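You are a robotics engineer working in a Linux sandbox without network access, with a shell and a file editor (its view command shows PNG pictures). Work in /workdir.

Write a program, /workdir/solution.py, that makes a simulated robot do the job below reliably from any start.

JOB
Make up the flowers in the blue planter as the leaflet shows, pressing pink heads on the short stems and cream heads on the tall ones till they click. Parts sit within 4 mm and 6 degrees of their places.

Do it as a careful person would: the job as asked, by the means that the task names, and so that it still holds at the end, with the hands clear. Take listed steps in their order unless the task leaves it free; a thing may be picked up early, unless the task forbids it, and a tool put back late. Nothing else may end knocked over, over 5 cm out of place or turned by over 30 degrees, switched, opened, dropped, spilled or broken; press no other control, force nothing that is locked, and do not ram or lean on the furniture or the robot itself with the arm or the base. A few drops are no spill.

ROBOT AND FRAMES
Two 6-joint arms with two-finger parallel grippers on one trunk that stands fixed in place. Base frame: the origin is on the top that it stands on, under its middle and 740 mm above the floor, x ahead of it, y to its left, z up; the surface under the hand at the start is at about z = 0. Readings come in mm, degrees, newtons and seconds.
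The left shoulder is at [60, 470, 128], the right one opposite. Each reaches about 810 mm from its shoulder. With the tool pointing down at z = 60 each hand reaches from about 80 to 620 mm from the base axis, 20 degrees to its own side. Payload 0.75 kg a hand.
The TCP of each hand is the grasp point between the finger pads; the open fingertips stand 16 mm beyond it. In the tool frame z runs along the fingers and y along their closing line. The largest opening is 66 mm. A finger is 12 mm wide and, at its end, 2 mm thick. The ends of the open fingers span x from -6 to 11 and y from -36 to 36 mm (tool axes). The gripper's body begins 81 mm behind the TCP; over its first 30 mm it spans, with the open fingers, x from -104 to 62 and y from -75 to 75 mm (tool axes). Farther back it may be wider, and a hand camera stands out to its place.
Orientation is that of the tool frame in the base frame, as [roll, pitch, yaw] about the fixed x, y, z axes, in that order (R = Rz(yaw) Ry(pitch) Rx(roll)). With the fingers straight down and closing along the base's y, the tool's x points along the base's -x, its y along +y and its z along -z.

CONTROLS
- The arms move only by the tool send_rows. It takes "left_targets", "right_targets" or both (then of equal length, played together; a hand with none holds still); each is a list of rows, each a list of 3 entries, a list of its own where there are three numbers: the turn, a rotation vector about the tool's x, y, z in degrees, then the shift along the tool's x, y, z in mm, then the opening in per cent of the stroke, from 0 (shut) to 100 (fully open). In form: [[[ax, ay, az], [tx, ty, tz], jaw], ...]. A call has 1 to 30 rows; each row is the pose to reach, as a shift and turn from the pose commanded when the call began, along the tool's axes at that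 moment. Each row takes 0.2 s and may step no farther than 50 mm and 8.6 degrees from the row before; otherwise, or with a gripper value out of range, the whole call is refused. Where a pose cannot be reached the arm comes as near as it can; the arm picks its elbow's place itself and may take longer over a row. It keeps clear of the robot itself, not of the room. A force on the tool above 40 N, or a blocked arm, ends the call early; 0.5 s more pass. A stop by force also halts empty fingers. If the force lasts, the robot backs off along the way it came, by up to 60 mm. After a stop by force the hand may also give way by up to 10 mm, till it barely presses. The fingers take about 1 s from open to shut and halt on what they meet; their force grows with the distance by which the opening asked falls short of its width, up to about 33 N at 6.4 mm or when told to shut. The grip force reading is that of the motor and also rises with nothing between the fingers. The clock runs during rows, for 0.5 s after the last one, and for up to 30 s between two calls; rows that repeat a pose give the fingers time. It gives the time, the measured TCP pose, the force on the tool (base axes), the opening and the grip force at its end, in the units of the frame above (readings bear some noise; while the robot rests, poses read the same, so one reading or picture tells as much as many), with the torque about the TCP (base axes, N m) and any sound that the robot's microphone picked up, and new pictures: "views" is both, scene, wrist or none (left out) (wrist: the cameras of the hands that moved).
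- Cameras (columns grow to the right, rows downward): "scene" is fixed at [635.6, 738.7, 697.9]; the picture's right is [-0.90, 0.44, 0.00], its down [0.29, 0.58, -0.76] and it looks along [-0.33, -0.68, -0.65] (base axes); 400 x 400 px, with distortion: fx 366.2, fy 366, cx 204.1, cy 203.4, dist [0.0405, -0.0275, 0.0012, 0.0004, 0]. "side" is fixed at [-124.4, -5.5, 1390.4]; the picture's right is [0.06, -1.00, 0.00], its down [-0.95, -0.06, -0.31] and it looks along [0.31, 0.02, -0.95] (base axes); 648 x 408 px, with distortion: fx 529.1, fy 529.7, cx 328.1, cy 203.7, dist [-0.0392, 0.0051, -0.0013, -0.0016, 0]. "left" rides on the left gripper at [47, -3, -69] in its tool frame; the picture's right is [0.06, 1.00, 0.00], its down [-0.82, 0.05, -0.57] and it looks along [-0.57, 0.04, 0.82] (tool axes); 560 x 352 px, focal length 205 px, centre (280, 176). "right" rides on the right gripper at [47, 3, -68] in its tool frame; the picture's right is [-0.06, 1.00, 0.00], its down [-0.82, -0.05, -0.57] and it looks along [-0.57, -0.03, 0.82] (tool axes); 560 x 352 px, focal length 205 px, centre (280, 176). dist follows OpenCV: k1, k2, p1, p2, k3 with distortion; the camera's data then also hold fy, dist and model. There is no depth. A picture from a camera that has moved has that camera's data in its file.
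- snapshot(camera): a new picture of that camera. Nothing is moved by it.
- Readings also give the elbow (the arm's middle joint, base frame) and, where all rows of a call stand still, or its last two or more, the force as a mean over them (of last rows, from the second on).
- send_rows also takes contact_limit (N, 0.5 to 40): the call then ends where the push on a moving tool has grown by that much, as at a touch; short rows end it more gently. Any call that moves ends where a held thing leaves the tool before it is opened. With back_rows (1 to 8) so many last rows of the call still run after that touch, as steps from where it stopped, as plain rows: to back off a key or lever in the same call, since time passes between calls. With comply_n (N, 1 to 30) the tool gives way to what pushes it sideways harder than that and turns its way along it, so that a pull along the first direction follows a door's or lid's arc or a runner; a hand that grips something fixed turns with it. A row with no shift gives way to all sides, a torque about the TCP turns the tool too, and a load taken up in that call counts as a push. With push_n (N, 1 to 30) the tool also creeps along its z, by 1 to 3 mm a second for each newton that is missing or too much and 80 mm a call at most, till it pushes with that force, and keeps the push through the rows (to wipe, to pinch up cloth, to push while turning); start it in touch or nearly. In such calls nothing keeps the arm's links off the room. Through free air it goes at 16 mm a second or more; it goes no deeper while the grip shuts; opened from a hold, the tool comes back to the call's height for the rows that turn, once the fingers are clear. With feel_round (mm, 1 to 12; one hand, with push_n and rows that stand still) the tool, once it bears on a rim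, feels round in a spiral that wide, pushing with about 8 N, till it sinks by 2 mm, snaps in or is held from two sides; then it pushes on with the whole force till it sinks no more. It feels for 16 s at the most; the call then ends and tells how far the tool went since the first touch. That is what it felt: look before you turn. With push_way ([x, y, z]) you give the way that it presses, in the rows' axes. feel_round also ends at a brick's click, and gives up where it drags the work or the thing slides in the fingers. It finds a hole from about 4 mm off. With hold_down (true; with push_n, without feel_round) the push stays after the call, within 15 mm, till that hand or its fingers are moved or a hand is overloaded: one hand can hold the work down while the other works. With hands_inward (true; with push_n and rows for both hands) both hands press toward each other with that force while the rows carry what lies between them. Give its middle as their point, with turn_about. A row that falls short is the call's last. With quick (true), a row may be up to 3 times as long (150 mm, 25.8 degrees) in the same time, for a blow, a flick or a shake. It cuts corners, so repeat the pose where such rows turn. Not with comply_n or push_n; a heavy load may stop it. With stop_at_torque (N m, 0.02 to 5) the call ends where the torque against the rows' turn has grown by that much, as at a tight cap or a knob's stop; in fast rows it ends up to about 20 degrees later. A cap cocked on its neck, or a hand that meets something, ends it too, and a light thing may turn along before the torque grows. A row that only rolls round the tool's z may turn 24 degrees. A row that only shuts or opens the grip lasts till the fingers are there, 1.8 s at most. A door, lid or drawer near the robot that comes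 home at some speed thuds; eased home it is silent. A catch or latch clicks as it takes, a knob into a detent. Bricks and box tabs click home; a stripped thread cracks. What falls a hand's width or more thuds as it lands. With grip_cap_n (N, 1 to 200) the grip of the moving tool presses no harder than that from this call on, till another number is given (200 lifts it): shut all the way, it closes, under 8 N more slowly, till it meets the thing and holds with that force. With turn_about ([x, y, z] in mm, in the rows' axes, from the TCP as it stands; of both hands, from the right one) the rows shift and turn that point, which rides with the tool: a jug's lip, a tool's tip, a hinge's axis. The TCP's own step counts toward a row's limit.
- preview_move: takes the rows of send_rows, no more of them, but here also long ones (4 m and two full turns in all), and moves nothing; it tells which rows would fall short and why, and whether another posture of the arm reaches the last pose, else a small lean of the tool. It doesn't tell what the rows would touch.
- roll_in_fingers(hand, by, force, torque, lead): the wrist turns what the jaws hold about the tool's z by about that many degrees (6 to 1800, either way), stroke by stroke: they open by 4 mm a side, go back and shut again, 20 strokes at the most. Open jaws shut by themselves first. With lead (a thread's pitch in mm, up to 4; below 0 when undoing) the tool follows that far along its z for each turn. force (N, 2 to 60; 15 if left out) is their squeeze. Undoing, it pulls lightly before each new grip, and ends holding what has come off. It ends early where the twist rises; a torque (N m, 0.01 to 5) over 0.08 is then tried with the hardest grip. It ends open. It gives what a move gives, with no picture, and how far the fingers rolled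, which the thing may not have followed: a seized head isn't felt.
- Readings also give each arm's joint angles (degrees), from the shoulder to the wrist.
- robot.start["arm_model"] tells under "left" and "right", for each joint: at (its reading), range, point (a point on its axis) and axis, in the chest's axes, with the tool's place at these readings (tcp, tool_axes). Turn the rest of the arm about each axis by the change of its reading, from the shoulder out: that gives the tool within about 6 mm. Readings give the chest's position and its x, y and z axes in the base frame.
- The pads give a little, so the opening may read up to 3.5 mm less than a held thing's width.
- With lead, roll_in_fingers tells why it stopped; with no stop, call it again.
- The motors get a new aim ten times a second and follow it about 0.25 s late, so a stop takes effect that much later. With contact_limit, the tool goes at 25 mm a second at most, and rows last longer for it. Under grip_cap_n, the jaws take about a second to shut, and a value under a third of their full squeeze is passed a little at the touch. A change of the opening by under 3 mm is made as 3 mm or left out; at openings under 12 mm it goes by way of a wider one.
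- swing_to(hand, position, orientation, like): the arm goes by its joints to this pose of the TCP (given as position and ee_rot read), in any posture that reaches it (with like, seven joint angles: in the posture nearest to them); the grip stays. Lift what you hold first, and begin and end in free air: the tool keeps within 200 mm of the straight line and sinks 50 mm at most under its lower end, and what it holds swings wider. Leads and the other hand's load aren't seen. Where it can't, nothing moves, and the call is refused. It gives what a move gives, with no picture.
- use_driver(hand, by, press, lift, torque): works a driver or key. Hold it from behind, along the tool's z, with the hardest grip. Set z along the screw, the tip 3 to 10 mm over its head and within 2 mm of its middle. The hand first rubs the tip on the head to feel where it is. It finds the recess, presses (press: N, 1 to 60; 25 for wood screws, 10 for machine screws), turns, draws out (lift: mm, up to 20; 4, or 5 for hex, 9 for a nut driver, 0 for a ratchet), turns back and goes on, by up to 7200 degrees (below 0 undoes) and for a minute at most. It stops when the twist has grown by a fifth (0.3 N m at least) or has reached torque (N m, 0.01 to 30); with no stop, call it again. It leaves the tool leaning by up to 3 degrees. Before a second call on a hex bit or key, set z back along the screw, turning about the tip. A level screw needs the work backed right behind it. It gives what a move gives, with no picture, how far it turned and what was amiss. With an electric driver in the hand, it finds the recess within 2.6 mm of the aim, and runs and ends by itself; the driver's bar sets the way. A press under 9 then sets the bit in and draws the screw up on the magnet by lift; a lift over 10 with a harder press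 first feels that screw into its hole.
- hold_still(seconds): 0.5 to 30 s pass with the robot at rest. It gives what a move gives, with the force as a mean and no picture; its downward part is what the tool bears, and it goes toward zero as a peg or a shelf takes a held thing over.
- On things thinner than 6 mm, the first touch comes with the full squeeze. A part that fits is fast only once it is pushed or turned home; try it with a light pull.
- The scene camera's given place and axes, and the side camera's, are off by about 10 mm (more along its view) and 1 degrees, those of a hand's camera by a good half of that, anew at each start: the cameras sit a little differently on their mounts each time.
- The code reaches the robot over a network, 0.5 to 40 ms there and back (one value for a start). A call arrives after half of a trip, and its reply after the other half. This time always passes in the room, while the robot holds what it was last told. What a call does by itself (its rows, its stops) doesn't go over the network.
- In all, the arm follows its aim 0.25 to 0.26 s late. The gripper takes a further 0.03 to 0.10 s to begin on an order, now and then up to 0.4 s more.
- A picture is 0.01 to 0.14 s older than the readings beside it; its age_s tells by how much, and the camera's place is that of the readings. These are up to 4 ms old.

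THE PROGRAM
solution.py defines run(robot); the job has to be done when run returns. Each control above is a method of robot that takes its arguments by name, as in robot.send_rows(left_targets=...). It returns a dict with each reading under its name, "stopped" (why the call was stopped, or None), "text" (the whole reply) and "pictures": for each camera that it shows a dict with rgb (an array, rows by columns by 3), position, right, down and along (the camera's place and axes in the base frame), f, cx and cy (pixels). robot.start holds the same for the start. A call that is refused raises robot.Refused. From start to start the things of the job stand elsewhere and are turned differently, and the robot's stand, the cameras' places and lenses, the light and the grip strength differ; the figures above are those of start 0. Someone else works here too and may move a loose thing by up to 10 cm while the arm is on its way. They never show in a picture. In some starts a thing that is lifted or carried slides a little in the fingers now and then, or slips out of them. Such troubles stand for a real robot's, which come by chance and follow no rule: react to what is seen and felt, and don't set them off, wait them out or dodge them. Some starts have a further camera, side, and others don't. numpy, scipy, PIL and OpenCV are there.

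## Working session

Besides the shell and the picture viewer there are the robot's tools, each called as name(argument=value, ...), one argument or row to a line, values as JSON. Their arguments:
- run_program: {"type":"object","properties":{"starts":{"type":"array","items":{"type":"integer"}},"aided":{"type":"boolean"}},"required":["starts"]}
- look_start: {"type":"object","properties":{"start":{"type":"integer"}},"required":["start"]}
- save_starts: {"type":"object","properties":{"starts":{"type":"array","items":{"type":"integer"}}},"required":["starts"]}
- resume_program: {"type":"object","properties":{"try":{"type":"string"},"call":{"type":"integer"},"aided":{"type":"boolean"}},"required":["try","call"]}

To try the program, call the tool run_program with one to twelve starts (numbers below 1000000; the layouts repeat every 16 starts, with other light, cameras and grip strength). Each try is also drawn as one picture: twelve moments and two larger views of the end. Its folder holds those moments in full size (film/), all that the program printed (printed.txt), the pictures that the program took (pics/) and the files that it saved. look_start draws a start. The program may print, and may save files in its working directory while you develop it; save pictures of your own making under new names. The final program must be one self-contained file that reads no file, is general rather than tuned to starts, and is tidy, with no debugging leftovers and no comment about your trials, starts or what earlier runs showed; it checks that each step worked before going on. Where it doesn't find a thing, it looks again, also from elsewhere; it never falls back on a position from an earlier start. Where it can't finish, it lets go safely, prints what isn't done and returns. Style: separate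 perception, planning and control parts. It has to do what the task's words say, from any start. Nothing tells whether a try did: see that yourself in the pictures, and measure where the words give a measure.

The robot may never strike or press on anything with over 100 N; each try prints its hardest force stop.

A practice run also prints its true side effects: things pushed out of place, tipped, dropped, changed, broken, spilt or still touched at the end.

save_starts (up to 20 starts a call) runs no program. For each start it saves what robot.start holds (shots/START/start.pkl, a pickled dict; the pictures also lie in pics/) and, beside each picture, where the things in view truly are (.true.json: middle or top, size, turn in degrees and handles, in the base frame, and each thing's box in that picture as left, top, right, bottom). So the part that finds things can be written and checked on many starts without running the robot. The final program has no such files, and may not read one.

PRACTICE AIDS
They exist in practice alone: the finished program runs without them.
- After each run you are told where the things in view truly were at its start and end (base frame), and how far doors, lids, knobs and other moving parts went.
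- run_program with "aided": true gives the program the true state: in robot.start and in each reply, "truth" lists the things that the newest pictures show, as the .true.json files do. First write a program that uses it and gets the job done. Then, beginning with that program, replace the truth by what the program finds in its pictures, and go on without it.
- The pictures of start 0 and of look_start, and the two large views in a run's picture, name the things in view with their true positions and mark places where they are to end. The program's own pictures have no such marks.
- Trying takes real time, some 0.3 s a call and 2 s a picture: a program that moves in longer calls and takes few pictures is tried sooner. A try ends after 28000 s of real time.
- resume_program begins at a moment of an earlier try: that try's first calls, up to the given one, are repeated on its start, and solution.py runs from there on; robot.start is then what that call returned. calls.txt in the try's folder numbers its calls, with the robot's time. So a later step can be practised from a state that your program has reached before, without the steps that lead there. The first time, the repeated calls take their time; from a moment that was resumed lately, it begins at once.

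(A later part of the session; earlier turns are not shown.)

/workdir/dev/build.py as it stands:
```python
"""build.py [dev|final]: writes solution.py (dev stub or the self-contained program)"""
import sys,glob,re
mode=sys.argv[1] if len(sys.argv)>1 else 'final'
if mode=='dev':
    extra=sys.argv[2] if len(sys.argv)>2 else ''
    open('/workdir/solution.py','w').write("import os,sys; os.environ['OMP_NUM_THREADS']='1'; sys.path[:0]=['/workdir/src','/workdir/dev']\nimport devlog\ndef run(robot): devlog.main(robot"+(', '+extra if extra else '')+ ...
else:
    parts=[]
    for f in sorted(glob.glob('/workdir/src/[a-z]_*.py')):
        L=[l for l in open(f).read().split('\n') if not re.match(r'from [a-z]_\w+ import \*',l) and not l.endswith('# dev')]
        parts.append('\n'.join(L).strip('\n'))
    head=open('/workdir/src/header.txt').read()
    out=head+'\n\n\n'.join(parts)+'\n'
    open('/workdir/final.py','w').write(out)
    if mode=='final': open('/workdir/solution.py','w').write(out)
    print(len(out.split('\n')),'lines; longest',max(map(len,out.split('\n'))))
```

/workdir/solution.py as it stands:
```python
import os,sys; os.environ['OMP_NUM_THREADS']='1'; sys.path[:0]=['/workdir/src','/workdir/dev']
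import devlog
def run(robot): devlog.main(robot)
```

```bash
cd /workdir && sed -n 1,230p src/h_arm.py; awk '$1>=128 && $1<=140' runs/032_start17/out.txt | cut -c1-150 | grep -v "move \|off " | head -20;  awk '$1>=98 && $1<=140' runs/032_start25/out.txt | cut -c1-150 | grep -v "move \|off " | head -50
```

```text
from g_plan import *
# ======================================================================================
# Control: one arm
# ======================================================================================

ROW_SHIFT, ROW_TURN, ROWS_PER_CALL = 47.0, 8.3 * DEG, 30
JOINT_STIFFNESS = np.array([145, 250, 400, 55, 113, 30]) * 1000.0


class Setback(Exception):
    """A step has not worked; where tells round which point things should be looked at again."""

    def __init__(self, text, where=None):
        super().__init__(text)
        self.where = where


def dead_band(hand, q):
    """The middle and the half width of the lead that each joint's aim needs before the joint moves."""
    _, _, wrist, tool = arm_frames(hand, q)
    reach = (0.6 * wrist[:3, 3] + 0.4 * tool[:3, 3] - shoulder(hand)) @ heading(q[0])
    return (np.array([0, -0.1 - 0.003 * reach, -0.2, 0, -0.05, 0]) * DEG,
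            np.array([0.1, 0.1 + 0.0019 * abs(reach), 0.35, 0.2, 0.25, 0.2]) * DEG)


def row_cost(a, b):
    far, angle = pose_gap(a, b)
    return max(far / ROW_SHIFT, angle / ROW_TURN)


class Arm:
    """Moves an arm along paths given in joint readings, leading its soft joints by what they lag."""

    def __init__(self, link, hand):
        self.link, self.model, self.hand = link, link.models[hand], hand
        self.jaw = 100 * min(self.opening / FULL_OPENING, 1.0)
        self.aim, self.aim_known, self.trust_lead, self.creeping = self.q, False, False, False
        # What the fingers hold, in the tool frame, and how many more tries it is worth in this grip.
        self.held, self.tries_left = None, 0

    @property
    def q(self):
        return read_joints(self.link.reply, self.hand)

    @property
    def tool(self):
        return self.model.tool(self.q)

    @property
    def opening(self):
        return self.link.reply[self.hand + '_width']

    @property
    def force(self):
        return np.array(self.link.reply[self.hand + '_force'])

    @property
    def load(self):
        return self.held.balls() if self.held else NO_LOAD

    def solids(self):
        return self.model.solids(self.q, self.opening, self.load)

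    def take_up_aim(self):
        """Where the command is not known, as after a stop, commands the pose at which the arm rests."""
        if not self.aim_known:
            aim = self.q + dead_band(self.hand, self.q)[0]
            target = forward(self.hand, aim)
            with contextlib.suppress(Setback):
                self.link.call('swing_to', hand=self.hand, position=target[:3, 3].tolist(),
                               orientation=Rotation.from_matrix(target[:3, :3]).as_euler('xyz', True).tolist())
                self.aim, self.aim_known, self.trust_lead = aim, True, False

    def lead(self):
        """Where each joint's aim lies in its dead band (-1 to 1), and by how much beyond that band."""
        middle, half = dead_band(self.hand, self.q)
        lead = self.aim - self.q - middle
        side = np.clip(lead / half, -1, 1)
        return side, (lead - side * half) * self.trust_lead

    def aims_for(self, path):
        (side, extra), last, aims = self.lead(), self.q, []
        for q in path:
            side = np.clip(side + (q - last) / (0.05 * DEG), -1, 1)
            extra = extra * np.exp(-np.abs(q - last).max() / (60 * DEG))
            middle, half = dead_band(self.hand, q)
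            aims.append(q + middle + side * half + extra)
            last = q
        return aims

    def send(self, aims, **options):
        """Sends joint aims as rows; false if the robot cut them short."""
        steps, self.creeping = [], False
        for before, after in zip([self.aim] + aims, aims):
            count = max(1, int(np.ceil(row_cost(forward(self.hand, before), forward(self.hand, after)))))
            steps += list(np.linspace(before, after, count + 1)[1:])
        for first in range(0, len(steps), ROWS_PER_CALL):
            part = np.array(steps[first:first + ROWS_PER_CALL])
            rows = [[(turn_vector(row[:3, :3]) / DEG).tolist(), row[:3, 3].tolist(), self.jaw]
                    for row in inverse(forward(self.hand, self.aim)) @ forward(self.hand, part)]
            reply = self.link.call('send_rows', **{self.hand + '_targets': rows}, **options)
            self.aim = part[-1]
            if reply['stopped'] or any('out of reach' in key for key in reply):
                self.aim, self.aim_known = self.q, False
                return False
        return True

    def follow(self, path, **options):
        """One row for each of the path's postures."""
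        self.take_up_aim()
        done = self.send(self.aims_for(path), **options)
        self.trust_lead = True
        return done

    def travel(self, corners, pace=0.85):
        """Goes through the postures on straight joint lines, easing in and out of each."""
        path = []
        for a, b in zip([self.q] + list(corners), corners):
            fine = np.linspace(a, b, 25)
            tools = forward(self.hand, fine)
            reached = np.cumsum([0] + [max(row_cost(*pair), np.abs(b - a).max() / (240 * DEG), 1e-6)
                                       for pair in zip(tools, tools[1:])])
            count = int(np.ceil(reached[-1] / pace)) + 2
            speed = np.minimum(1, 0.35 * np.minimum(np.arange(1, count + 1), np.arange(count, 0, -1)))
            at = np.cumsum(speed) / speed.sum() * reached[-1]
            path += list(np.stack([np.interp(at, reached, joint) for joint in fine.T], 1))
        return self.follow(path)

    def go_straight(self, target, step=12.0, **options):
        """Moves the tool on a straight line by step mm a row; false if that can't be done."""
        path = self.model.joints(pose_line(self.tool, target, step), self.q[4] < 0)
        if not np.all(np.abs(np.diff(np.vstack([self.q, path]), axis=0)) < 30 * DEG):
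            return False
        return self.follow(path, **options)

    def nudge(self, shift):
        """Shifts the aim a little."""
        self.take_up_aim()
        return self.send([joints_for(self.hand, shifted(forward(self.hand, self.aim), shift), self.aim[4] < 0)])

    def take_up_slack(self, way):
        """Leads the shoulder and the elbow most of the way through their dead bands, so as to go off along a way."""
        self.take_up_aim()
        q = self.q
        change = joints_for(self.hand, shifted(forward(self.hand, q), way), q[4] < 0) - q
        toward = np.sign(change) * (np.abs(change) > 0.02 * DEG) * [0, 1, 1, 0, 0, 0]
        slack = toward * np.maximum(0.6 - toward * self.lead()[0], 0) * dead_band(self.hand, q)[1]
        if np.abs(slack).max() > 0.15 * DEG:
            self.send([self.aim + slack])

    def creep(self, point, goal, way, step=3.0, resistance=8.0, within=None):
        """Brings a point of the tool frame to a goal along a way, by steps that also take out the sideways error.

        It slows down unless that error is within so much (a step, if left out). False if it is held up, that is,
        if it stays where it is while the push grows by more than the resistance.
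        """
        if not self.creeping:
            self.take_up_slack(way)
        first = -self.force @ way
        most, reached = first + resistance + 4, (goal - carry(self.tool, point)) @ way
        for _ in range(40):
            miss, push = goal - carry(self.tool, point), -self.force @ way
            ahead = miss @ way
            log('      creep', miss, self.force)  # dev
            if ahead < 0.5:
                self.creeping = True
                return True
            if ahead < reached - 0.6 * step:
                most, reached = min(push, first + 10) + resistance, ahead
            aside = miss - ahead * way
            pace = step * max(1 / (1 + (norm(aside) / (within or step)) ** 4), 0.12 if within else 0.3)
            if push > most or not self.nudge(0.6 * aside + min(ahead + 0.3, pace) * way):
                break
        return False

    def lean(self, force):
        """Adds to the joints' aims what it takes for the tool to press by so much more without giving way."""
        q = self.q
        slope = (forward(self.hand, q + 1e-5 * np.eye(6))[:, :3, 3] - forward(self.hand, q)[:3, 3]) / 1e-5
        return self.send([self.aim + slope @ force / JOINT_STIFFNESS] * 2)

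    def relax(self):
        """Takes back the joints' lead, so that the tool presses on nothing."""
        self.take_up_aim()
        self.send([self.q + dead_band(self.hand, self.q)[0]] * 2)

    def grip(self, opening):
        """Sets the fingers to an opening in mm; 0 shuts them with full force."""
        self.take_up_aim()
        self.jaw = float(np.clip(100 * opening / FULL_OPENING, 0, 100))
        self.send([self.aim] * 3)

    def push_down(self, force, **options):
        """Lets the tool creep downward until it presses with the force."""
        self.take_up_aim()
        way = forward(self.hand, self.aim)[:3, :3].T @ -UP
        self.send([self.aim] * 3, push_n=force, push_way=way.tolist(), **options)
        self.aim, self.aim_known = self.q, False

    def look(self):
        return View(self.link.models, self.hand, self.link.picture(self.hand))


class Link:
    """The robot, with its latest readings and a count of the clicks that it has heard."""

    def __init__(self, robot):
        self.robot, self.reply, self.clicks = robot, robot.start, 0
        self.models = {hand: ArmModel(hand, robot.start) for hand in SIDE}

    def call(self, name, **arguments):
        try:
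            self.reply = getattr(self.robot, name)(**arguments)
        except self.robot.Refused as refusal:
            raise Setback(f'the robot refused a move: {refusal}') from None
        self.clicks += any(word in str(self.reply.get('heard')) for word in ('snap', 'click'))
        return self.reply

    def picture(self, camera):
        self.reply = {**self.reply, **self.robot.snapshot(camera=camera)}
        return self.reply
128       creep [ -0.1   2.2 -18.5] [-0.8  7.4 -1.3]
129       creep [ -0.6   4.6 -16.8] [1.3 5.3 1. ]
130       creep [ -0.    4.3 -14.2] [ 1.  -0.1 -1.4]
131       creep [  0.6   2.9 -10.2] [ 1.4 -2.7 -2. ]
132       creep [ 0.7  2.6 -8.7] [ 1.8 -3.5 -0.6]
133       creep [ 0.6  2.2 -6.6] [ 1.9 -1.9  0.8]
134       creep [ 0.3  1.5 -3.6] [ 0.3 -1.1  0.9]
135       creep [ 0.2  1.6 -3.1] [-1.3  2.3 17.1]
135 depth 33.92
138 shows block 0.91 109 [ 1.8 -3.2 -1.7]
138 STEP sprig 0 t=220 cpu=29 mb=450
138 PICK sprig [ 322. -162.   27.] left 1.1 1.5  
99 viewpoint right [-204.   55.  134.]
100 gauge [0.68 204 0.07] [1 16 0.95]
100    goal [335.4 113.3  41.5] change [0.52 0.6  0.49] sd 0.79 tilt [-0.9  -0.51]
102       creep [ 1.7 -1.8 -3.7] [-2.1  1.7 -2.5]
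103       creep [ 1.6 -1.7 -3.5] [-2.   2.  -2.9]
104       creep [ 1.3 -2.2 -1.4] [-1.8  3.5 -4. ]
105       creep [ 1.2 -2.3  0.7] [-3.7  4.1 -3.7]
105       creep [ 1.2 -2.3 -9.8] [-3.7  4.1 -3.7]
106       creep [ 0.2 -1.4 -8.2] [-4.4  4.8 -4.3]
107       creep [-0.3 -0.1 -7.7] [-4.5  5.3 -4.9]
108       creep [-0.5  0.2 -6.5] [-2.7  3.6 -4.1]
109       creep [-0.6  0.7 -6.5] [-3.2  7.3 -0.9]
110       creep [-0.6  0.7 -6.5] [-1.3  3.7  1.5]
111       creep [-0.5  0.7 -6.2] [-0.7  3.4  2.6]
111 feeling at 1.78 [-0.5  0.7  1.8]
114       creep [ 1.5 -2.9  2.5] [ 3.7 -4.3 -2.3]
115    ! send_rows {'stopped': 'stopped in row 3 (left hand): it sank and bears again, or is held from two sides; the commanded pose is now the measur
117       creep [  0.   -0.1 -17.6] [ 1.7 -2.5  4.4]
118       creep [ -0.1  -0.  -17.4] [ 0.   0.1 12.4]
119       creep [ -0.1   0.2 -17.3] [-2.9  2.  15.4]
120       creep [ -0.2   0.3 -17.2] [-4.7  5.3 20.4]
120 depth 19.84
123       creep [ 1.6 -9.7 -0.2] [ 0.4 -1.5 -3.7]
124       creep [ 1.5 -9.6 -0.3] [-2.8  4.7 -4.3]
125       creep [ 0.  -7.1 -2.8] [-4.2  5.6 -5. ]
126       creep [-0.1 -6.1 -2.9] [-5.9  9.4 -2.6]
127       creep [-0.1 -6.4 -1.6] [-6.1 12.4 -0.8]
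128       creep [-0.9 -4.5  0.1] [-4.7 11.5 -2.3]
129       creep [-1.2 -2.4  0.7] [-4.8 12.2 -3.2]
130       creep [-1.6  0.5  0.5] [-2.9 11.1 -3.5]
130       creep [  0.    0.  -19.2] [-2.9 11.1 -3.5]
131       creep [ -0.3   1.6 -18.3] [-2.3  7.2 -1.2]
132       creep [ -1.2   3.2 -16. ] [0.6 4.  1.7]
133       creep [ -1.2   2.9 -13.3] [0.3 4.6 0.8]
134       creep [-0.2  2.9 -8.5] [ 1.5  1.1 -0.6]
135       creep [ 0.2  2.7 -4.5] [2.3 0.  0.3]
136       creep [ 0.7  2.1 -2. ] [ 2.5 -2.6  6.7]
137       creep [ 0.7  2.3 -2. ] [ 3.6 -3.3 12.5]
137 depth 34.98
140 shows block 0.95 158 [ 0.3 -2.4 -3. ]
140 STEP sprig 0 t=224 cpu=28 mb=442
140 PICK sprig [514. -15.  26.] left 1 1.5  
```

```bash
cd /workdir && python dev/build.py final && python -m pyflakes solution.py 2>&1 | head; grep -n "log(\|show(\|# dev\|devlog" solution.py | head; python - <<'E'
import importlib.util
s=importlib.util.spec_from_file_location('s','/workdir/solution.py'); m=importlib.util.module_from_spec(s); s.loader.exec_module(m); print('ok',m.run)
E
md5sum solution.py; cp solution.py bak/final_v1.py
```

```text
2756 lines; longest 120
python3.13: No module named pyflakes
656:        red, green, blue = cv2.split(np.log(smooth / view.model.table_colour.astype(np.float32) + 0.06))
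731:        drop = amount[:, :-6] * norm(np.log((rgb[:, :-6] + 20) / (rgb[:, 6:] + 20))) / 0.4
ok <function run at 0x7f7d339b3a60>
3bb8331d29b2b332da112a8ab2d735d0  solution.py
```

run_program(
  starts=[112,114,116,118,119,125],
)

```text
start 112: the program ran to its end; ended at 1533 s after 1010 calls; force stops 0; side effects: none; picture: runs/033_start112/film.png
truly, at the start (base frame, mm): blue stoneware planter middle [212.0, 35.0, 22.0], turned -92.0 degrees; drilled oak block middle [437.0, 46.0, 25.0], turned -91.0 degrees; leaf sprig middle [250.0, -300.0, 26.0], turned 5.0 degrees; leaf sprig middle [344.0, -43.0, 26.0], turned 87.0 degrees; leaf sprig middle [541.0, -31.0, 26.0], turned -13.0 degrees; leaf sprig middle [550.0, -167.0, 26.0], turned -177.0 degrees; short flower stem middle [393.0, -172.0, 73.0], turned -86.0 degrees; short flower stem middle [398.0, -237.0, 73.0], turned -86.0 degrees; short flower stem middle [403.0, -303.0, 73.0], turned -86.0 degrees; tall flower stem middle [448.0, -137.0, 97.0], turned -86.0 degrees; tall flower stem middle [453.0, -203.0, 97.0], turned -86.0 degrees; tall flower stem middle [458.0, -268.0, 97.0], turned -86.0 degrees; tall flower stem middle [463.0, -333.0, 97.0], turned -86.0 degrees; pink flower head middle [171.0, 300.0, 20.0], turned 136.0 degrees; pink flower head middle [366.0, 465.0, 30.0], turned 89.0 degrees; pink flower head middle [433.0, 474.0, 30.0], turned 81.0 degrees
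truly, at the end (base frame, mm): blue stoneware planter middle [211.0, 36.0, 22.0], turned -94.0 degrees; drilled oak block middle [210.0, 36.0, 33.0], turned -93.0 degrees; leaf sprig middle [201.0, 141.0, 69.0], turned 179.0 degrees; leaf sprig middle [196.0, 71.0, 69.0], turned 134.0 degrees; leaf sprig middle [192.0, 2.0, 69.0], turned -64.0 degrees; leaf sprig middle [188.0, -68.0, 69.0], turned 124.0 degrees; short flower stem middle [190.0, -33.0, 75.0], turned -15.0 degrees; short flower stem middle [194.0, 37.0, 75.0], turned -41.0 degrees; short flower stem middle [198.0, 106.0, 75.0], turned -18.0 degrees; tall flower stem middle [219.0, -69.0, 99.0], turned -59.0 degrees; tall flower stem middle [224.0, 0.0, 99.0], turned -51.0 degrees; tall flower stem middle [228.0, 70.0, 99.0], turned -33.0 degrees; tall flower stem middle [233.0, 140.0, 99.0], turned 18.0 degrees; pink flower head middle [198.0, 106.0, 153.0], turned 79.0 degrees; pink flower head middle [195.0, 37.0, 153.0], turned 42.0 degrees; pink flower head middle [190.0, -33.0, 153.0], turned -128.0 degrees
The arrangement is made up.

start 114: the program ran to its end; ended at 1626 s after 1052 calls; force stops 0; side effects: none; picture: runs/033_start114/film.png
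truly, at the start (base frame, mm): blue stoneware planter middle [167.0, 45.0, 22.0], turned -87.0 degrees; drilled oak block middle [353.0, 16.0, 25.0], turned -100.0 degrees; leaf sprig middle [214.0, -149.0, 26.0], turned -129.0 degrees; leaf sprig middle [480.0, -115.0, 26.0], turned 37.0 degrees; leaf sprig middle [471.0, -235.0, 26.0], turned -176.0 degrees; leaf sprig middle [98.0, -268.0, 26.0], turned 133.0 degrees; short flower stem middle [355.0, -204.0, 73.0], turned -90.0 degrees; short flower stem middle [355.0, -270.0, 73.0], turned -90.0 degrees; short flower stem middle [355.0, -336.0, 73.0], turned -90.0 degrees; tall flower stem middle [413.0, -174.0, 97.0], turned -90.0 degrees; tall flower stem middle [413.0, -240.0, 97.0], turned -90.0 degrees; tall flower stem middle [413.0, -306.0, 97.0], turned -90.0 degrees; tall flower stem middle [413.0, -371.0, 97.0], turned -90.0 degrees; pink flower head middle [427.0, 197.0, 30.0], turned -161.0 degrees; pink flower head middle [174.0, 237.0, 20.0], turned 160.0 degrees; pink flower head middle [544.0, 297.0, 20.0], turned -82.0 degrees
truly, at the end (base frame, mm): blue stoneware planter middle [166.0, 49.0, 22.0], turned -87.0 degrees; drilled oak block middle [167.0, 49.0, 33.0], turned -87.0 degrees; leaf sprig middle [149.0, 83.0, 69.0], turned -91.0 degrees; leaf sprig middle [153.0, 13.0, 69.0], turned 147.0 degrees; leaf sprig middle [156.0, -57.0, 69.0], turned -170.0 degrees; leaf sprig middle [145.0, 153.0, 69.0], turned -115.0 degrees; short flower stem middle [154.0, -22.0, 75.0], turned -42.0 degrees; short flower stem middle [151.0, 48.0, 75.0], turned -29.0 degrees; short flower stem middle [147.0, 118.0, 75.0], turned -14.0 degrees; tall flower stem middle [187.0, -54.0, 99.0], turned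 -11.0 degrees; tall flower stem middle [184.0, 16.0, 99.0], turned -40.0 degrees; tall flower stem middle [179.0, 86.0, 99.0], turned -33.0 degrees; tall flower stem middle [177.0, 155.0, 99.0], turned -27.0 degrees; pink flower head middle [151.0, 48.0, 153.0], turned -171.0 degrees; pink flower head middle [147.0, 118.0, 153.0], turned 151.0 degrees; pink flower head middle [155.0, -22.0, 153.0], turned -138.0 degrees
tall stem: the tall stem did not go into its hole
cream head: the cream head missed its stem
The arrangement is made up.

start 116: the program ran to its end; ended at 1792 s after 1112 calls; force stops 0; side effects: none; picture: runs/033_start116/film.png
truly, at the start (base frame, mm): blue stoneware planter middle [285.0, 270.0, 22.0], turned -90.0 degrees; drilled oak block middle [505.0, 256.0, 25.0], turned -99.0 degrees; leaf sprig middle [385.0, 179.0, 26.0], turned 56.0 degrees; leaf sprig middle [558.0, -7.0, 26.0], turned -91.0 degrees; leaf sprig middle [567.0, -105.0, 26.0], turned -25.0 degrees; leaf sprig middle [169.0, -145.0, 26.0], turned -164.0 degrees; short flower stem middle [405.0, 46.0, 73.0], turned -90.0 degrees; short flower stem middle [405.0, -20.0, 73.0], turned -90.0 degrees; short flower stem middle [405.0, -86.0, 73.0], turned -90.0 degrees; tall flower stem middle [463.0, 77.0, 97.0], turned -90.0 degrees; tall flower stem middle [463.0, 11.0, 97.0], turned -90.0 degrees; tall flower stem middle [463.0, -55.0, 97.0], turned -90.0 degrees; tall flower stem middle [463.0, -121.0, 97.0], turned -90.0 degrees; pink flower head middle [474.0, 531.0, 30.0], turned -10.0 degrees; pink flower head middle [405.0, 512.0, 30.0], turned -59.0 degrees; pink flower head middle [539.0, 604.0, 20.0], turned 24.0 degrees
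truly, at the end (base frame, mm): blue stoneware planter middle [287.0, 260.0, 22.0], turned -90.0 degrees; drilled oak block middle [286.0, 261.0, 33.0], turned -90.0 degrees; leaf sprig middle [270.0, 296.0, 69.0], turned 147.0 degrees; leaf sprig middle [270.0, 156.0, 69.0], turned 70.0 degrees; leaf sprig middle [270.0, 226.0, 69.0], turned 170.0 degrees; leaf sprig middle [270.0, 366.0, 69.0], turned -15.0 degrees; short flower stem middle [270.0, 331.0, 75.0], turned -108.0 degrees; short flower stem middle [270.0, 261.0, 75.0], turned -86.0 degrees; short flower stem middle [270.0, 191.0, 75.0], turned -75.0 degrees; tall flower stem middle [302.0, 366.0, 99.0], turned -63.0 degrees; tall flower stem middle [301.0, 297.0, 99.0], turned -90.0 degrees; tall flower stem middle [301.0, 227.0, 99.0], turned -51.0 degrees; tall flower stem middle [301.0, 158.0, 99.0], turned -41.0 degrees; pink flower head middle [270.0, 331.0, 153.0], turned -1.0 degrees; pink flower head middle [270.0, 261.0, 153.0], turned 135.0 degrees; pink flower head middle [270.0, 191.0, 154.0], turned -52.0 degrees
sprig: the fingers did not get round the sprig
short stem: the short stem did not go into its hole
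The arrangement is made up.

start 118: the program ran to its end; ended at 1850 s after 1164 calls; force stops 0; side effects: none; picture: runs/033_start118/film.png
truly, at the start (base frame, mm): blue stoneware planter middle [190.0, 46.0, 22.0], turned 83.0 degrees; drilled oak block middle [312.0, 97.0, 25.0], turned 99.0 degrees; leaf sprig middle [460.0, 79.0, 15.0], turned 83.0 degrees; leaf sprig middle [267.0, -294.0, 15.0], turned 63.0 degrees; leaf sprig middle [463.0, -121.0, 26.0], turned -176.0 degrees; leaf sprig middle [592.0, -241.0, 26.0], turned 20.0 degrees; short flower stem middle [355.0, -104.0, 73.0], turned -90.0 degrees; short flower stem middle [355.0, -170.0, 73.0], turned -90.0 degrees; short flower stem middle [355.0, -236.0, 73.0], turned -90.0 degrees; tall flower stem middle [413.0, -74.0, 97.0], turned -90.0 degrees; tall flower stem middle [413.0, -140.0, 97.0], turned -90.0 degrees; tall flower stem middle [413.0, -206.0, 97.0], turned -90.0 degrees; tall flower stem middle [413.0, -271.0, 97.0], turned -90.0 degrees; pink flower head middle [559.0, 439.0, 20.0], turned -136.0 degrees; pink flower head middle [167.0, 258.0, 20.0], turned -161.0 degrees; pink flower head middle [343.0, 429.0, 30.0], turned 82.0 degrees
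truly, at the end (base frame, mm): blue stoneware planter middle [189.0, 48.0, 22.0], turned 83.0 degrees; drilled oak block middle [189.0, 47.0, 33.0], turned 83.0 degrees; leaf sprig middle [200.0, 10.0, 69.0], turned -52.0 degrees; leaf sprig middle [218.0, 149.0, 69.0], turned -134.0 degrees; leaf sprig middle [210.0, 80.0, 69.0], turned -172.0 degrees; leaf sprig middle [192.0, -59.0, 69.0], turned 149.0 degrees; short flower stem middle [214.0, 114.0, 75.0], turned -48.0 degrees; short flower stem middle [205.0, 45.0, 75.0], turned -20.0 degrees; short flower stem middle [195.0, -24.0, 75.0], turned -22.0 degrees; tall flower stem middle [185.0, 154.0, 99.0], turned -114.0 degrees; tall flower stem middle [177.0, 83.0, 99.0], turned -56.0 degrees; tall flower stem middle [169.0, 14.0, 99.0], turned -48.0 degrees; tall flower stem middle [160.0, -55.0, 99.0], turned -35.0 degrees; pink flower head middle [205.0, 45.0, 153.0], turned -159.0 degrees; pink flower head middle [193.0, -23.0, 153.0], turned 133.0 degrees; pink flower head middle [214.0, 114.0, 153.0], turned 30.0 degrees
cream head: the cream head missed its stem
cream head: the cream head missed its stem
The arrangement is made up.

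start 119: the program ran to its end; ended at 1844 s after 1145 calls; force stops 0; side effects: none; picture: runs/033_start119/film.png
truly, at the start (base frame, mm): blue stoneware planter middle [331.0, 88.0, 22.0], turned -84.0 degrees; drilled oak block middle [479.0, 60.0, 25.0], turned -97.0 degrees; leaf sprig middle [149.0, -64.0, 26.0], turned -142.0 degrees; leaf sprig middle [518.0, -167.0, 26.0], turned 19.0 degrees; leaf sprig middle [202.0, -318.0, 26.0], turned -136.0 degrees; leaf sprig middle [260.0, -143.0, 26.0], turned -34.0 degrees; short flower stem middle [405.0, -154.0, 73.0], turned -90.0 degrees; short flower stem middle [405.0, -220.0, 73.0], turned -90.0 degrees; short flower stem middle [405.0, -286.0, 73.0], turned -90.0 degrees; tall flower stem middle [463.0, -124.0, 97.0], turned -90.0 degrees; tall flower stem middle [463.0, -190.0, 97.0], turned -90.0 degrees; tall flower stem middle [463.0, -256.0, 97.0], turned -90.0 degrees; tall flower stem middle [463.0, -321.0, 97.0], turned -90.0 degrees; pink flower head middle [240.0, 361.0, 20.0], turned 81.0 degrees; pink flower head middle [324.0, 351.0, 30.0], turned -162.0 degrees; pink flower head middle [364.0, 519.0, 20.0], turned 164.0 degrees
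truly, at the end (base frame, mm): blue stoneware planter middle [331.0, 88.0, 22.0], turned -84.0 degrees; drilled oak block middle [330.0, 89.0, 33.0], turned -84.0 degrees; leaf sprig middle [305.0, 192.0, 69.0], turned 27.0 degrees; leaf sprig middle [325.0, -18.0, 69.0], turned 111.0 degrees; leaf sprig middle [311.0, 122.0, 69.0], turned 144.0 degrees; leaf sprig middle [318.0, 52.0, 69.0], turned 105.0 degrees; short flower stem middle [322.0, 17.0, 75.0], turned -77.0 degrees; short flower stem middle [315.0, 87.0, 75.0], turned -32.0 degrees; short flower stem middle [308.0, 157.0, 75.0], turned -40.0 degrees; tall flower stem middle [335.0, 196.0, 99.0], turned -35.0 degrees; tall flower stem middle [355.0, -13.0, 99.0], turned -84.0 degrees; tall flower stem middle [351.0, 56.0, 99.0], turned -9.0 degrees; tall flower stem middle [342.0, 126.0, 99.0], turned -90.0 degrees; pink flower head middle [308.0, 157.0, 153.0], turned 73.0 degrees; pink flower head middle [322.0, 17.0, 153.0], turned 30.0 degrees; pink flower head middle [315.0, 87.0, 153.0], turned 93.0 degrees
short stem: the short stem did not go into its hole
pink head: the pink head is not where it was
pink head: the pink head missed its stem
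pink head: the pink head missed its stem
The arrangement is made up.

start 125: the program ran to its end; ended at 914 s after 519 calls; force stops 0; side effects: none; picture: runs/033_start125/film.png
truly, at the start (base frame, mm): blue stoneware planter middle [151.0, 160.0, 22.0], turned 171.0 degrees; drilled oak block middle [401.0, 86.0, 25.0], turned -96.0 degrees; leaf sprig middle [89.0, -117.0, 26.0], turned 17.0 degrees; leaf sprig middle [590.0, -293.0, 26.0], turned -56.0 degrees; leaf sprig middle [356.0, -99.0, 34.0], turned 117.0 degrees; leaf sprig middle [216.0, -83.0, 26.0], turned -157.0 degrees; short flower stem middle [405.0, -154.0, 73.0], turned -90.0 degrees; short flower stem middle [405.0, -220.0, 73.0], turned -90.0 degrees; short flower stem middle [405.0, -286.0, 73.0], turned -90.0 degrees; tall flower stem middle [463.0, -123.0, 97.0], turned -90.0 degrees; tall flower stem middle [463.0, -189.0, 97.0], turned -90.0 degrees; tall flower stem middle [463.0, -255.0, 97.0], turned -90.0 degrees; tall flower stem middle [463.0, -321.0, 97.0], turned -90.0 degrees; pink flower head middle [294.0, 389.0, 30.0], turned -126.0 degrees; pink flower head middle [305.0, 453.0, 30.0], turned -97.0 degrees; pink flower head middle [369.0, 330.0, 30.0], turned -110.0 degrees
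truly, at the end (base frame, mm): blue stoneware planter middle [151.0, 166.0, 22.0], turned 170.0 degrees; drilled oak block middle [152.0, 167.0, 33.0], turned -10.0 degrees; leaf sprig middle [115.0, 157.0, 69.0], turned -114.0 degrees; leaf sprig middle [184.0, 145.0, 69.0], turned -174.0 degrees; leaf sprig middle [253.0, 133.0, 69.0], turned -85.0 degrees; leaf sprig middle [46.0, 169.0, 69.0], turned -31.0 degrees; short flower stem middle [218.0, 139.0, 75.0], turned -12.0 degrees; short flower stem middle [149.0, 151.0, 75.0], turned -3.0 degrees; short flower stem middle [80.0, 162.0, 75.0], turned -25.0 degrees; tall flower stem middle [463.0, -123.0, 97.0], turned -90.0 degrees; tall flower stem middle [463.0, -189.0, 97.0], turned -90.0 degrees; tall flower stem middle [463.0, -255.0, 97.0], turned -90.0 degrees; tall flower stem middle [463.0, -321.0, 97.0], turned -90.0 degrees; pink flower head middle [79.0, 159.0, 153.0], turned -163.0 degrees; pink flower head middle [305.0, 453.0, 30.0], turned -97.0 degrees; pink flower head middle [369.0, 330.0, 30.0], turned -110.0 degrees
o free way
pink head: the right arm has no free way
pink head: the right arm has no free way
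pink head: the right arm has no free way
pink head: the right arm has no free way
pink head: the right arm has no free way
pink head: the right arm has no free way
pink head: the right arm has no free way
pink head: the right arm has no free way
pink head: the right arm has no free way
pink head: the right arm has no free way
pink head: the right arm has no free way
tall stem: the right arm has no free way
tall stem: the right arm has no free way
tall stem: the right arm has no free way
tall stem: the right arm has no free way
tall stem: the right arm has no free way
tall stem: the right arm has no free way
tall stem: the right arm has no free way
tall stem: the right arm has no free way
tall stem: the right arm has no free way
tall stem: the right arm has no free way
tall stem: the right arm has no free way
tall stem: the right arm has no free way
tall stem: the right arm has no free way
tall stem: the right arm has no free way
tall stem: the right arm has no free way
tall stem: the right arm has no free way
tall stem: the right arm has no free way
tall stem: the right arm has no free way
tall stem: the right arm has no free way
tall stem: the right arm has no free way
tall stem: the right arm has no free way
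tall stem: the right arm has no free way
tall stem: the right arm has no free way
tall stem: the right arm has no free way
tall stem: the right arm has no free way
tall stem: the right arm has no free way
tall stem: the right arm has no free way
tall stem: the right arm has no free way
tall stem: the right arm has no free way
tall stem: the right arm has no free way
tall stem: the right arm has no free way
tall stem: the right arm has no free way
tall stem: the right arm has no free way
tall stem: the right arm has no free way
tall stem: the right arm has no free way
tall stem: the right arm has no free way
tall stem: the right arm has no free way
tall stem: the right arm has no free way
tall stem: the right arm has no free way
tall stem: the right arm has no free way
Giving up: the right arm has no free way
Not done: pink head at hole 4 (not fitted), pink head at hole 6 (not fitted), tall stem at hole 8 (not fitted), tall stem at hole 9 (not fitted), tall stem at hole 10 (not fitted), tall stem at hole 11 (not fitted), cream head at hole 8 (not fitted), cream head at hole 9 (not fitted), cream head at hole 10 (not fitted), cream head at hole 11 (not fitted)
```

View /workdir/runs/033_start125/film.png

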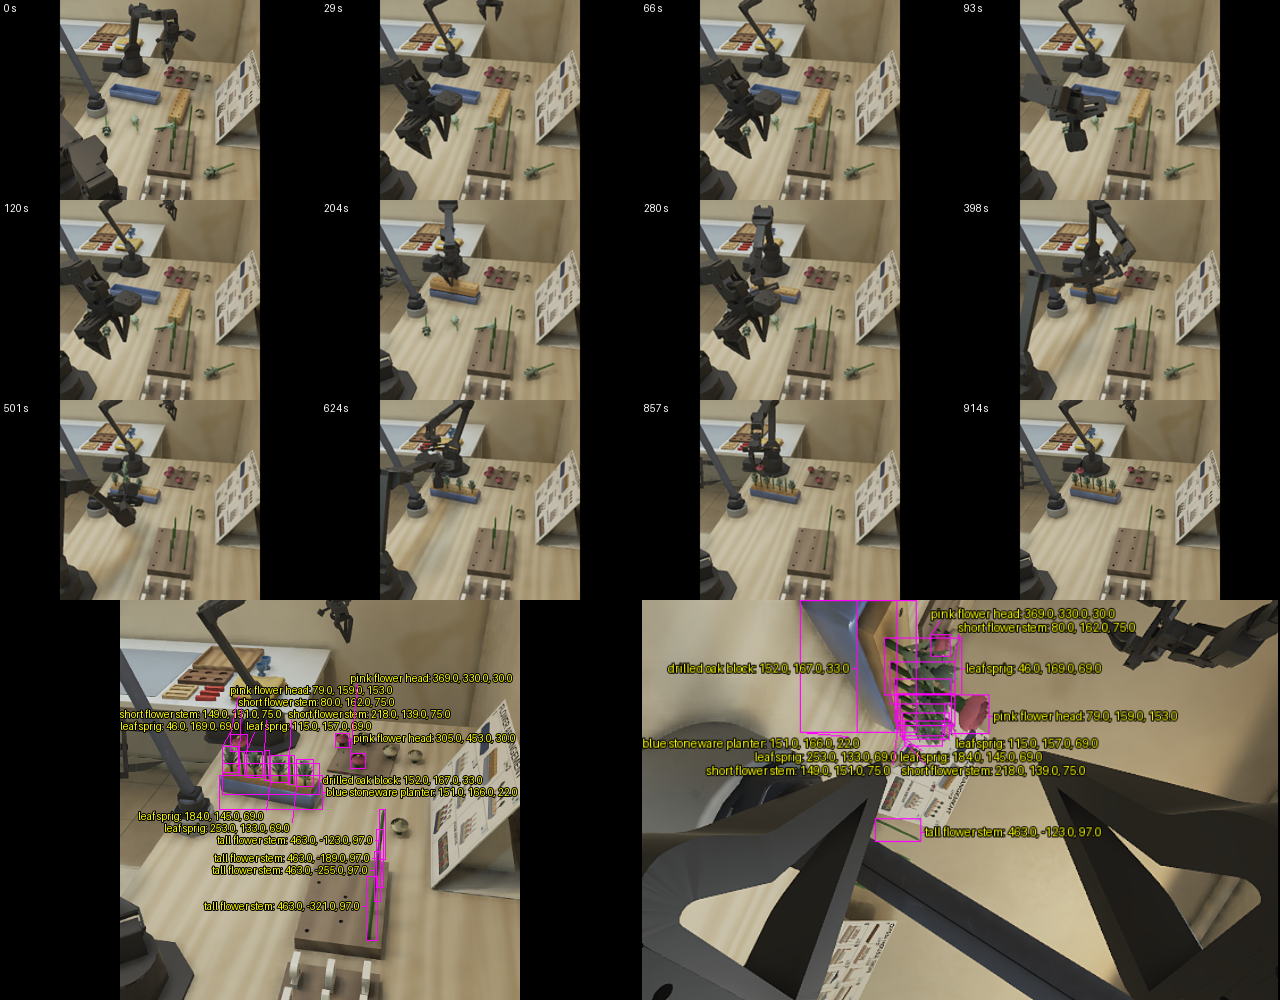

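```bash
cd /workdir && ls runs/033_start125 | head; uniq -c runs/033_start125/printed.txt; tail -25 runs/033_start125/calls.txt; ls runs/033_start125/pics | tail -6; sed -n 1,175p src/g_plan.py
```

```text
calls.txt
film
film.png
pics
printed.txt
solution.py
     20 pink head: the right arm has no free way
     40 tall stem: the right arm has no free way
      1 Giving up: the right arm has no free way
      1 Not done: pink head at hole 4 (not fitted), pink head at hole 6 (not fitted), tall stem at hole 8 (not fitted), tall stem at hole 9 (not fitted), tall stem at hole 10 (not fitted), tall stem at hole 11 (not fitted), cream head at hole 8 (not fitted), cream head at hole 9 (not fitted), cream head at hole 10 (not fitted), cream head at hole 11 (not fitted)
495 859.3 s send_rows
496 860.0 s send_rows
497 860.7 s send_rows
498 861.5 s send_rows
499 862.2 s send_rows
500 862.9 s send_rows
501 863.7 s send_rows
502 864.4 s send_rows
503 865.1 s send_rows
504 865.9 s send_rows
505 866.6 s send_rows
506 867.5 s send_rows
507 868.5 s send_rows
508 869.4 s send_rows
509 870.3 s send_rows
510 871.2 s send_rows
511 872.2 s send_rows
512 873.1 s send_rows
513 874.0 s send_rows
514 875.0 s send_rows
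515 875.9 s send_rows
516 877.2 s send_rows
517 879.2 s send_rows
518 879.2 s snapshot
519 913.7 s send_rows
536_right.json
536_right.png
542_right.json
542_right.png
566_right.json
566_right.png
from f_room import *
# ======================================================================================
# Planning
# ======================================================================================

PARK, ALOFT = np.array([[15, -30, 100, 0, 90, 0], [15, -30, 65, 0, 80, 0]]) * DEG
GOOD_COST, WORST_COST = 9.0, 40.0
# Finger openings on the way to a part (usual, and where room is tight), and what shut fingers read round it.
OPENING = {'block': (66, 66), 'sprig': (32, 22), 'stem': (30, 20), 'head': (64, 52)}
EMPTY_WIDTH = 0.6
HELD_WIDTH = {'block': (53, 62), 'sprig': (EMPTY_WIDTH, 9), 'stem': (EMPTY_WIDTH, 9), 'head': (35, 46)}
# The stations of a motion, as (back along the fingers, up) from the pose in which the part is gripped.
PICK_WAY = ((70, 0), (30, 0), (0, 0), (0, 25), (0, 60))
PLACE_WAY = ((0, 70), (0, 35), (0, 0), (20, 0), (50, 0))
HANDOVER_WAY = ((60, 0), (0, 0))
AT_PART = 2


def is_held_width(kind, opening):
    least, most = HELD_WIDTH[family(kind)]
    return least <= opening < most


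def mirrored(hand, q):
    """A posture of the left arm, as the same posture of either arm."""
    return q * (SIDE[hand] ** np.array([1, 0, 0, 1, 0, 1]))


def squeeze(gap, least, wanted):
    """A cost that is nothing at the wanted gap, 2 at the least one, and rises steeply below that."""
    share = np.maximum(wanted - gap, 0) / np.subtract(wanted, least)
    return 2 * share ** 2 + 60 * np.maximum(share - 1, 0)


def posture_cost(q):
    """Postures near a joint's end, with a straight wrist or with a long reach are hard to steer."""
    to_limit = np.minimum(q - JOINT_LOW, JOINT_HIGH - q).min(-1)
    reach = np.sin(q[..., 1] + 0.2) + np.sin(q[..., 1] + q[..., 2])
    return squeeze(to_limit, 2 * DEG, 14 * DEG) + squeeze(np.abs(q[..., 4]), 10 * DEG, 30 * DEG) + (reach / 1.8) ** 4


def travel_cost(a, b):
    return norm((a - b) * [1, 1, 1, 0.6, 0.6, 0.4])


class Grip:
    """A way to hold a part: the tool's pose in the part's frame, and what speaks against holding and fitting so."""

    def __init__(self, kind, tool, hold_cost=0.0):
        tilt = np.arccos(np.clip(-tool[2, 2], -1, 1)) / DEG
        self.tool, self.hold_cost = tool, hold_cost
        self.fit_cost = {'block': (tilt / 25) ** 2, 'head': (tilt / 40) ** 3}.get(family(kind), (tilt / 85) ** 2)


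def fouls_part(kind, tool):
    """Whether a hand that grips a part would touch it with its palm, or a sprig's leaves with its fingers."""
    solids = Thing(kind, inverse(tool)).solids()
    fingers = finger_balls(STEM_RADIUS * 2)
    return ((clearance(solids, PALM[:, :3], 70) - PALM[:, 3]).min() < 12
            or kind == 'sprig' and (clearance(solids[1:], fingers[:, :3], 30) - fingers[:, 3]).min() < 0)


@functools.cache
def grips_for(kind, fine=False):
    """Grips by their height on the part, the fingers' angle to it, and how far beyond the TCP it lies."""
    heights, tilts, depths = {'block': ([44], (0, 30), [12]), 'head': ([BOWL_HEIGHT], (0, 180), [4, 10]),
                              'sprig': ([52, 46, 38, 30, 22, 14] if fine else [46, 16], (25, 165), [4, 10]),
                              'stem': ([LENGTH[kind] - 22, 62], (20, 160), [4, 12])}[family(kind)]
    grips = []
    for height, tilt, depth, roll in itertools.product(heights, range(tilts[0], tilts[1] + 1, 10 if fine else 15),
                                                       depths, (0, np.pi)):
        axes = tool_axes(0, tilt * DEG, roll)
        grips.append(Grip(kind, pose(height * UP - axes @ [PAD_MIDDLE, 0, depth], axes), 1.5 * (depth > depths[0])))
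    return [grip for grip in grips if not fouls_part(kind, grip.tool)]


def spins_for(kind, step=15):
    """The turns about its own axis that leave a part as it was."""
    return pose(rotation=axis_turn(2, np.arange(0, 360, 180 if kind == 'block' else step) * DEG))


def stations(tools, way):
    back, up = np.transpose(way)
    return pose(tools[..., None, :3, 3] - back[:, None] * tools[..., None, :3, 2] + up[:, None] * UP,
                tools[..., None, :3, :3])


class Motion:
    """An arm's postures at the stations of a way, with the grip that they are for."""

    def __init__(self, hand, grip, opening, postures, cost):
        self.hand, self.grip, self.opening, self.postures, self.cost = hand, grip, opening, postures, cost


def cheapest(options):
    return min(options, key=lambda option: option.cost, default=None)


class Space:
    """The room as one arm has to mind it."""

    def __init__(self, model, room, solids, shunned):
        self.model, self.room, self.solids, self.shunned = model, room, solids, shunned
        self.body = room.TRUNK[:3] + [Solid(pose(shoulder(model.hand) * [1, 1, 0] + 70 * UP), [0, 0, 70], 88)]

    def gaps(self, q, opening, load=NO_LOAD):
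        """The centres of the arm's balls, and their gaps to what is solid and to the clutter."""
        centres, radii = self.model.balls(q, opening, load)
        hard, soft = np.minimum(centres[..., 2], 90), clearance([self.room.clutter], centres, 90)
        for part, horizon in ((np.s_[:FINGER_BALLS], 50), (np.s_[FINGER_BALLS:HAND_BALLS], 85),
                              (np.s_[HAND_BALLS:ARM_BALLS], 90), (np.s_[ARM_BALLS:], 60)):
            hard[..., part] = np.minimum(hard[..., part], clearance(self.solids, centres[..., part, :], horizon))
        upper_arm = centres[..., ARM_BALLS - len(UPPER_ARM):ARM_BALLS:2, :]
        to_own_arm = norm(centres[..., FINGER_BALLS:HAND_BALLS, None, :] - upper_arm[..., None, :, :]).min(-1) - 60
        hard[..., FINGER_BALLS:HAND_BALLS] = np.minimum(hard[..., FINGER_BALLS:HAND_BALLS], to_own_arm)
        hard -= radii
        # The robot keeps its hand off its body by its own readings; that limit needs little margin.
        as_read = carry(forward(self.model.hand, q), np.vstack([finger_balls(opening), PALM])[:, :3])
        to_body = clearance(self.body, as_read, 80) - radii[:HAND_BALLS] - 13
        hard[..., :HAND_BALLS] = np.minimum(hard[..., :HAND_BALLS], 2.5 * to_body)
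        return centres, hard, soft - radii

    def costs(self, tools, opening, now=None, keep_off=0.0, haste=0.4):
        """Postures and costs for runs of tool poses (..., station, 4, 4), each with the better bend of the wrist."""
        q = np.stack([self.model.joints(tools, flip) for flip in (False, True)], -3)
        cost = posture_cost(q).max(-1) + 99 * (np.abs(np.diff(q, axis=-2)).max((-1, -2), initial=0) > 40 * DEG)
        if now is not None:
            cost += travel_cost(q[..., 0, :], now) * haste
        for bad in self.shunned:
            alike = (np.abs((tools * bad)[..., :3, 1:3].sum(-2)) > np.cos(20 * DEG)).all(-1)
            cost += 3 * (alike & (norm(tools[..., :3, 3] - bad[:3, 3]) < 30)).any(-1)[..., None]
        cost = np.nan_to_num(cost + [0, 0.3], nan=np.inf)
        q = np.where((cost[..., 1] < cost[..., 0])[..., None, None], q[..., 1, :, :], q[..., 0, :, :])
        cost = np.where(np.isnan(q).any((-1, -2)), np.inf, cost.min(-1))
        fingertips = carry(tools, [[PAD_MIDDLE, y * opening / 2, 14] for y in (-1, 1)])
        palm_ends = carry(tools, [[0, -60, -90], [0, 60, -90], [-92, 3, -120], [50, 0, -84]])
        cost[(fingertips[..., 2].min((-1, -2)) < -3) | (palm_ends[..., 2].min((-1, -2)) < 8)] = np.inf
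        open_runs = np.argwhere(cost < WORST_COST)
        for batch in np.array_split(open_runs, len(open_runs) // 200 + 1):
            at = tuple(batch.T)
            _, hard, soft = self.gaps(q[at], opening)
            hard, soft = (np.minimum.reduceat(gap.min(-2), [0, FINGER_BALLS], -1) - keep_off for gap in (hard, soft))
            # The clutter may be no more than a shadow, so it never rules a grip out.
            most = np.maximum([4, 12] - soft * [0, 0.25], 0) + 9 * keep_off
            cost[at] += (squeeze(hard, [0.5, 4], [9, 32]) + np.minimum(squeeze(soft, [-6, 4], [6, 32]), most)).sum(-1)
        return q, cost

    def motions(self, frames, grips, way, opening, now=None, haste=0.4, shut=None, frame_costs=0.0):
        """For each grip, the best motion with the part in one of the frames; the fingers may have to shut so far."""
        tools = frames @ np.array([grip.tool for grip in grips])[:, None]
        q, cost = self.costs(stations(tools, way), opening, now, 0.0, haste)
        cost += frame_costs
        if shut is not None:
            swept, at = np.vstack([finger_balls(shut), finger_balls((shut + opening) / 2)]), cost < WORST_COST
            gaps = clearance(self.solids, carry(tools[at], swept[:, :3]), 30) - swept[:, 3]
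            cost[at] += squeeze(gaps.min(1), 0, 5)
        return [Motion(self.model.hand, grips[g], opening, q[g, k], cost[g, k]) for g, k in enumerate(cost.argmin(1))]

    def waypoints(self, start, goal, chance):
        """Postures that may help to get from start to goal: raised ones, the parked one, and blends."""
        points = [start, goal]
        for q in (start, goal):
            lifted = stations(self.model.tool(q), [(0, 35), (0, 80), (0, 150), (40, 20), (60, 80)])
            points += [near for near in self.model.joints(lifted, q[4] < 0) if np.abs(near - q).max() < 1.2]
            points += [q + angle * DEG * np.array([0, -1, 0.4, 0, 0.6 * np.cos(q[3]), 0]) for angle in (10, 22, 40)]
            points += [np.r_[q[0], high[1:kept], q[kept:]] for high in (PARK, ALOFT) for kept in (3, 5)]
        points = np.array(points)
        a, b = points[chance.integers(len(points), size=(2, 90))]
        blends = a + chance.random((90, 1)) * (b - a) + chance.normal(size=(90, 6)) * np.linspace(0, 0.4, 90)[:, None]
        points = np.vstack([points, blends])
        return points[np.all((points > JOINT_LOW) & (points < JOINT_HIGH), 1) | (np.arange(len(points)) < 2)]

    def route(self, start, goal, opening, load=NO_LOAD, upright=None):
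        """The corners of a free way; upright is a direction in the tool frame that has to keep pointing up."""
        ends = self.gaps(np.array([start, goal]), opening, load)
```

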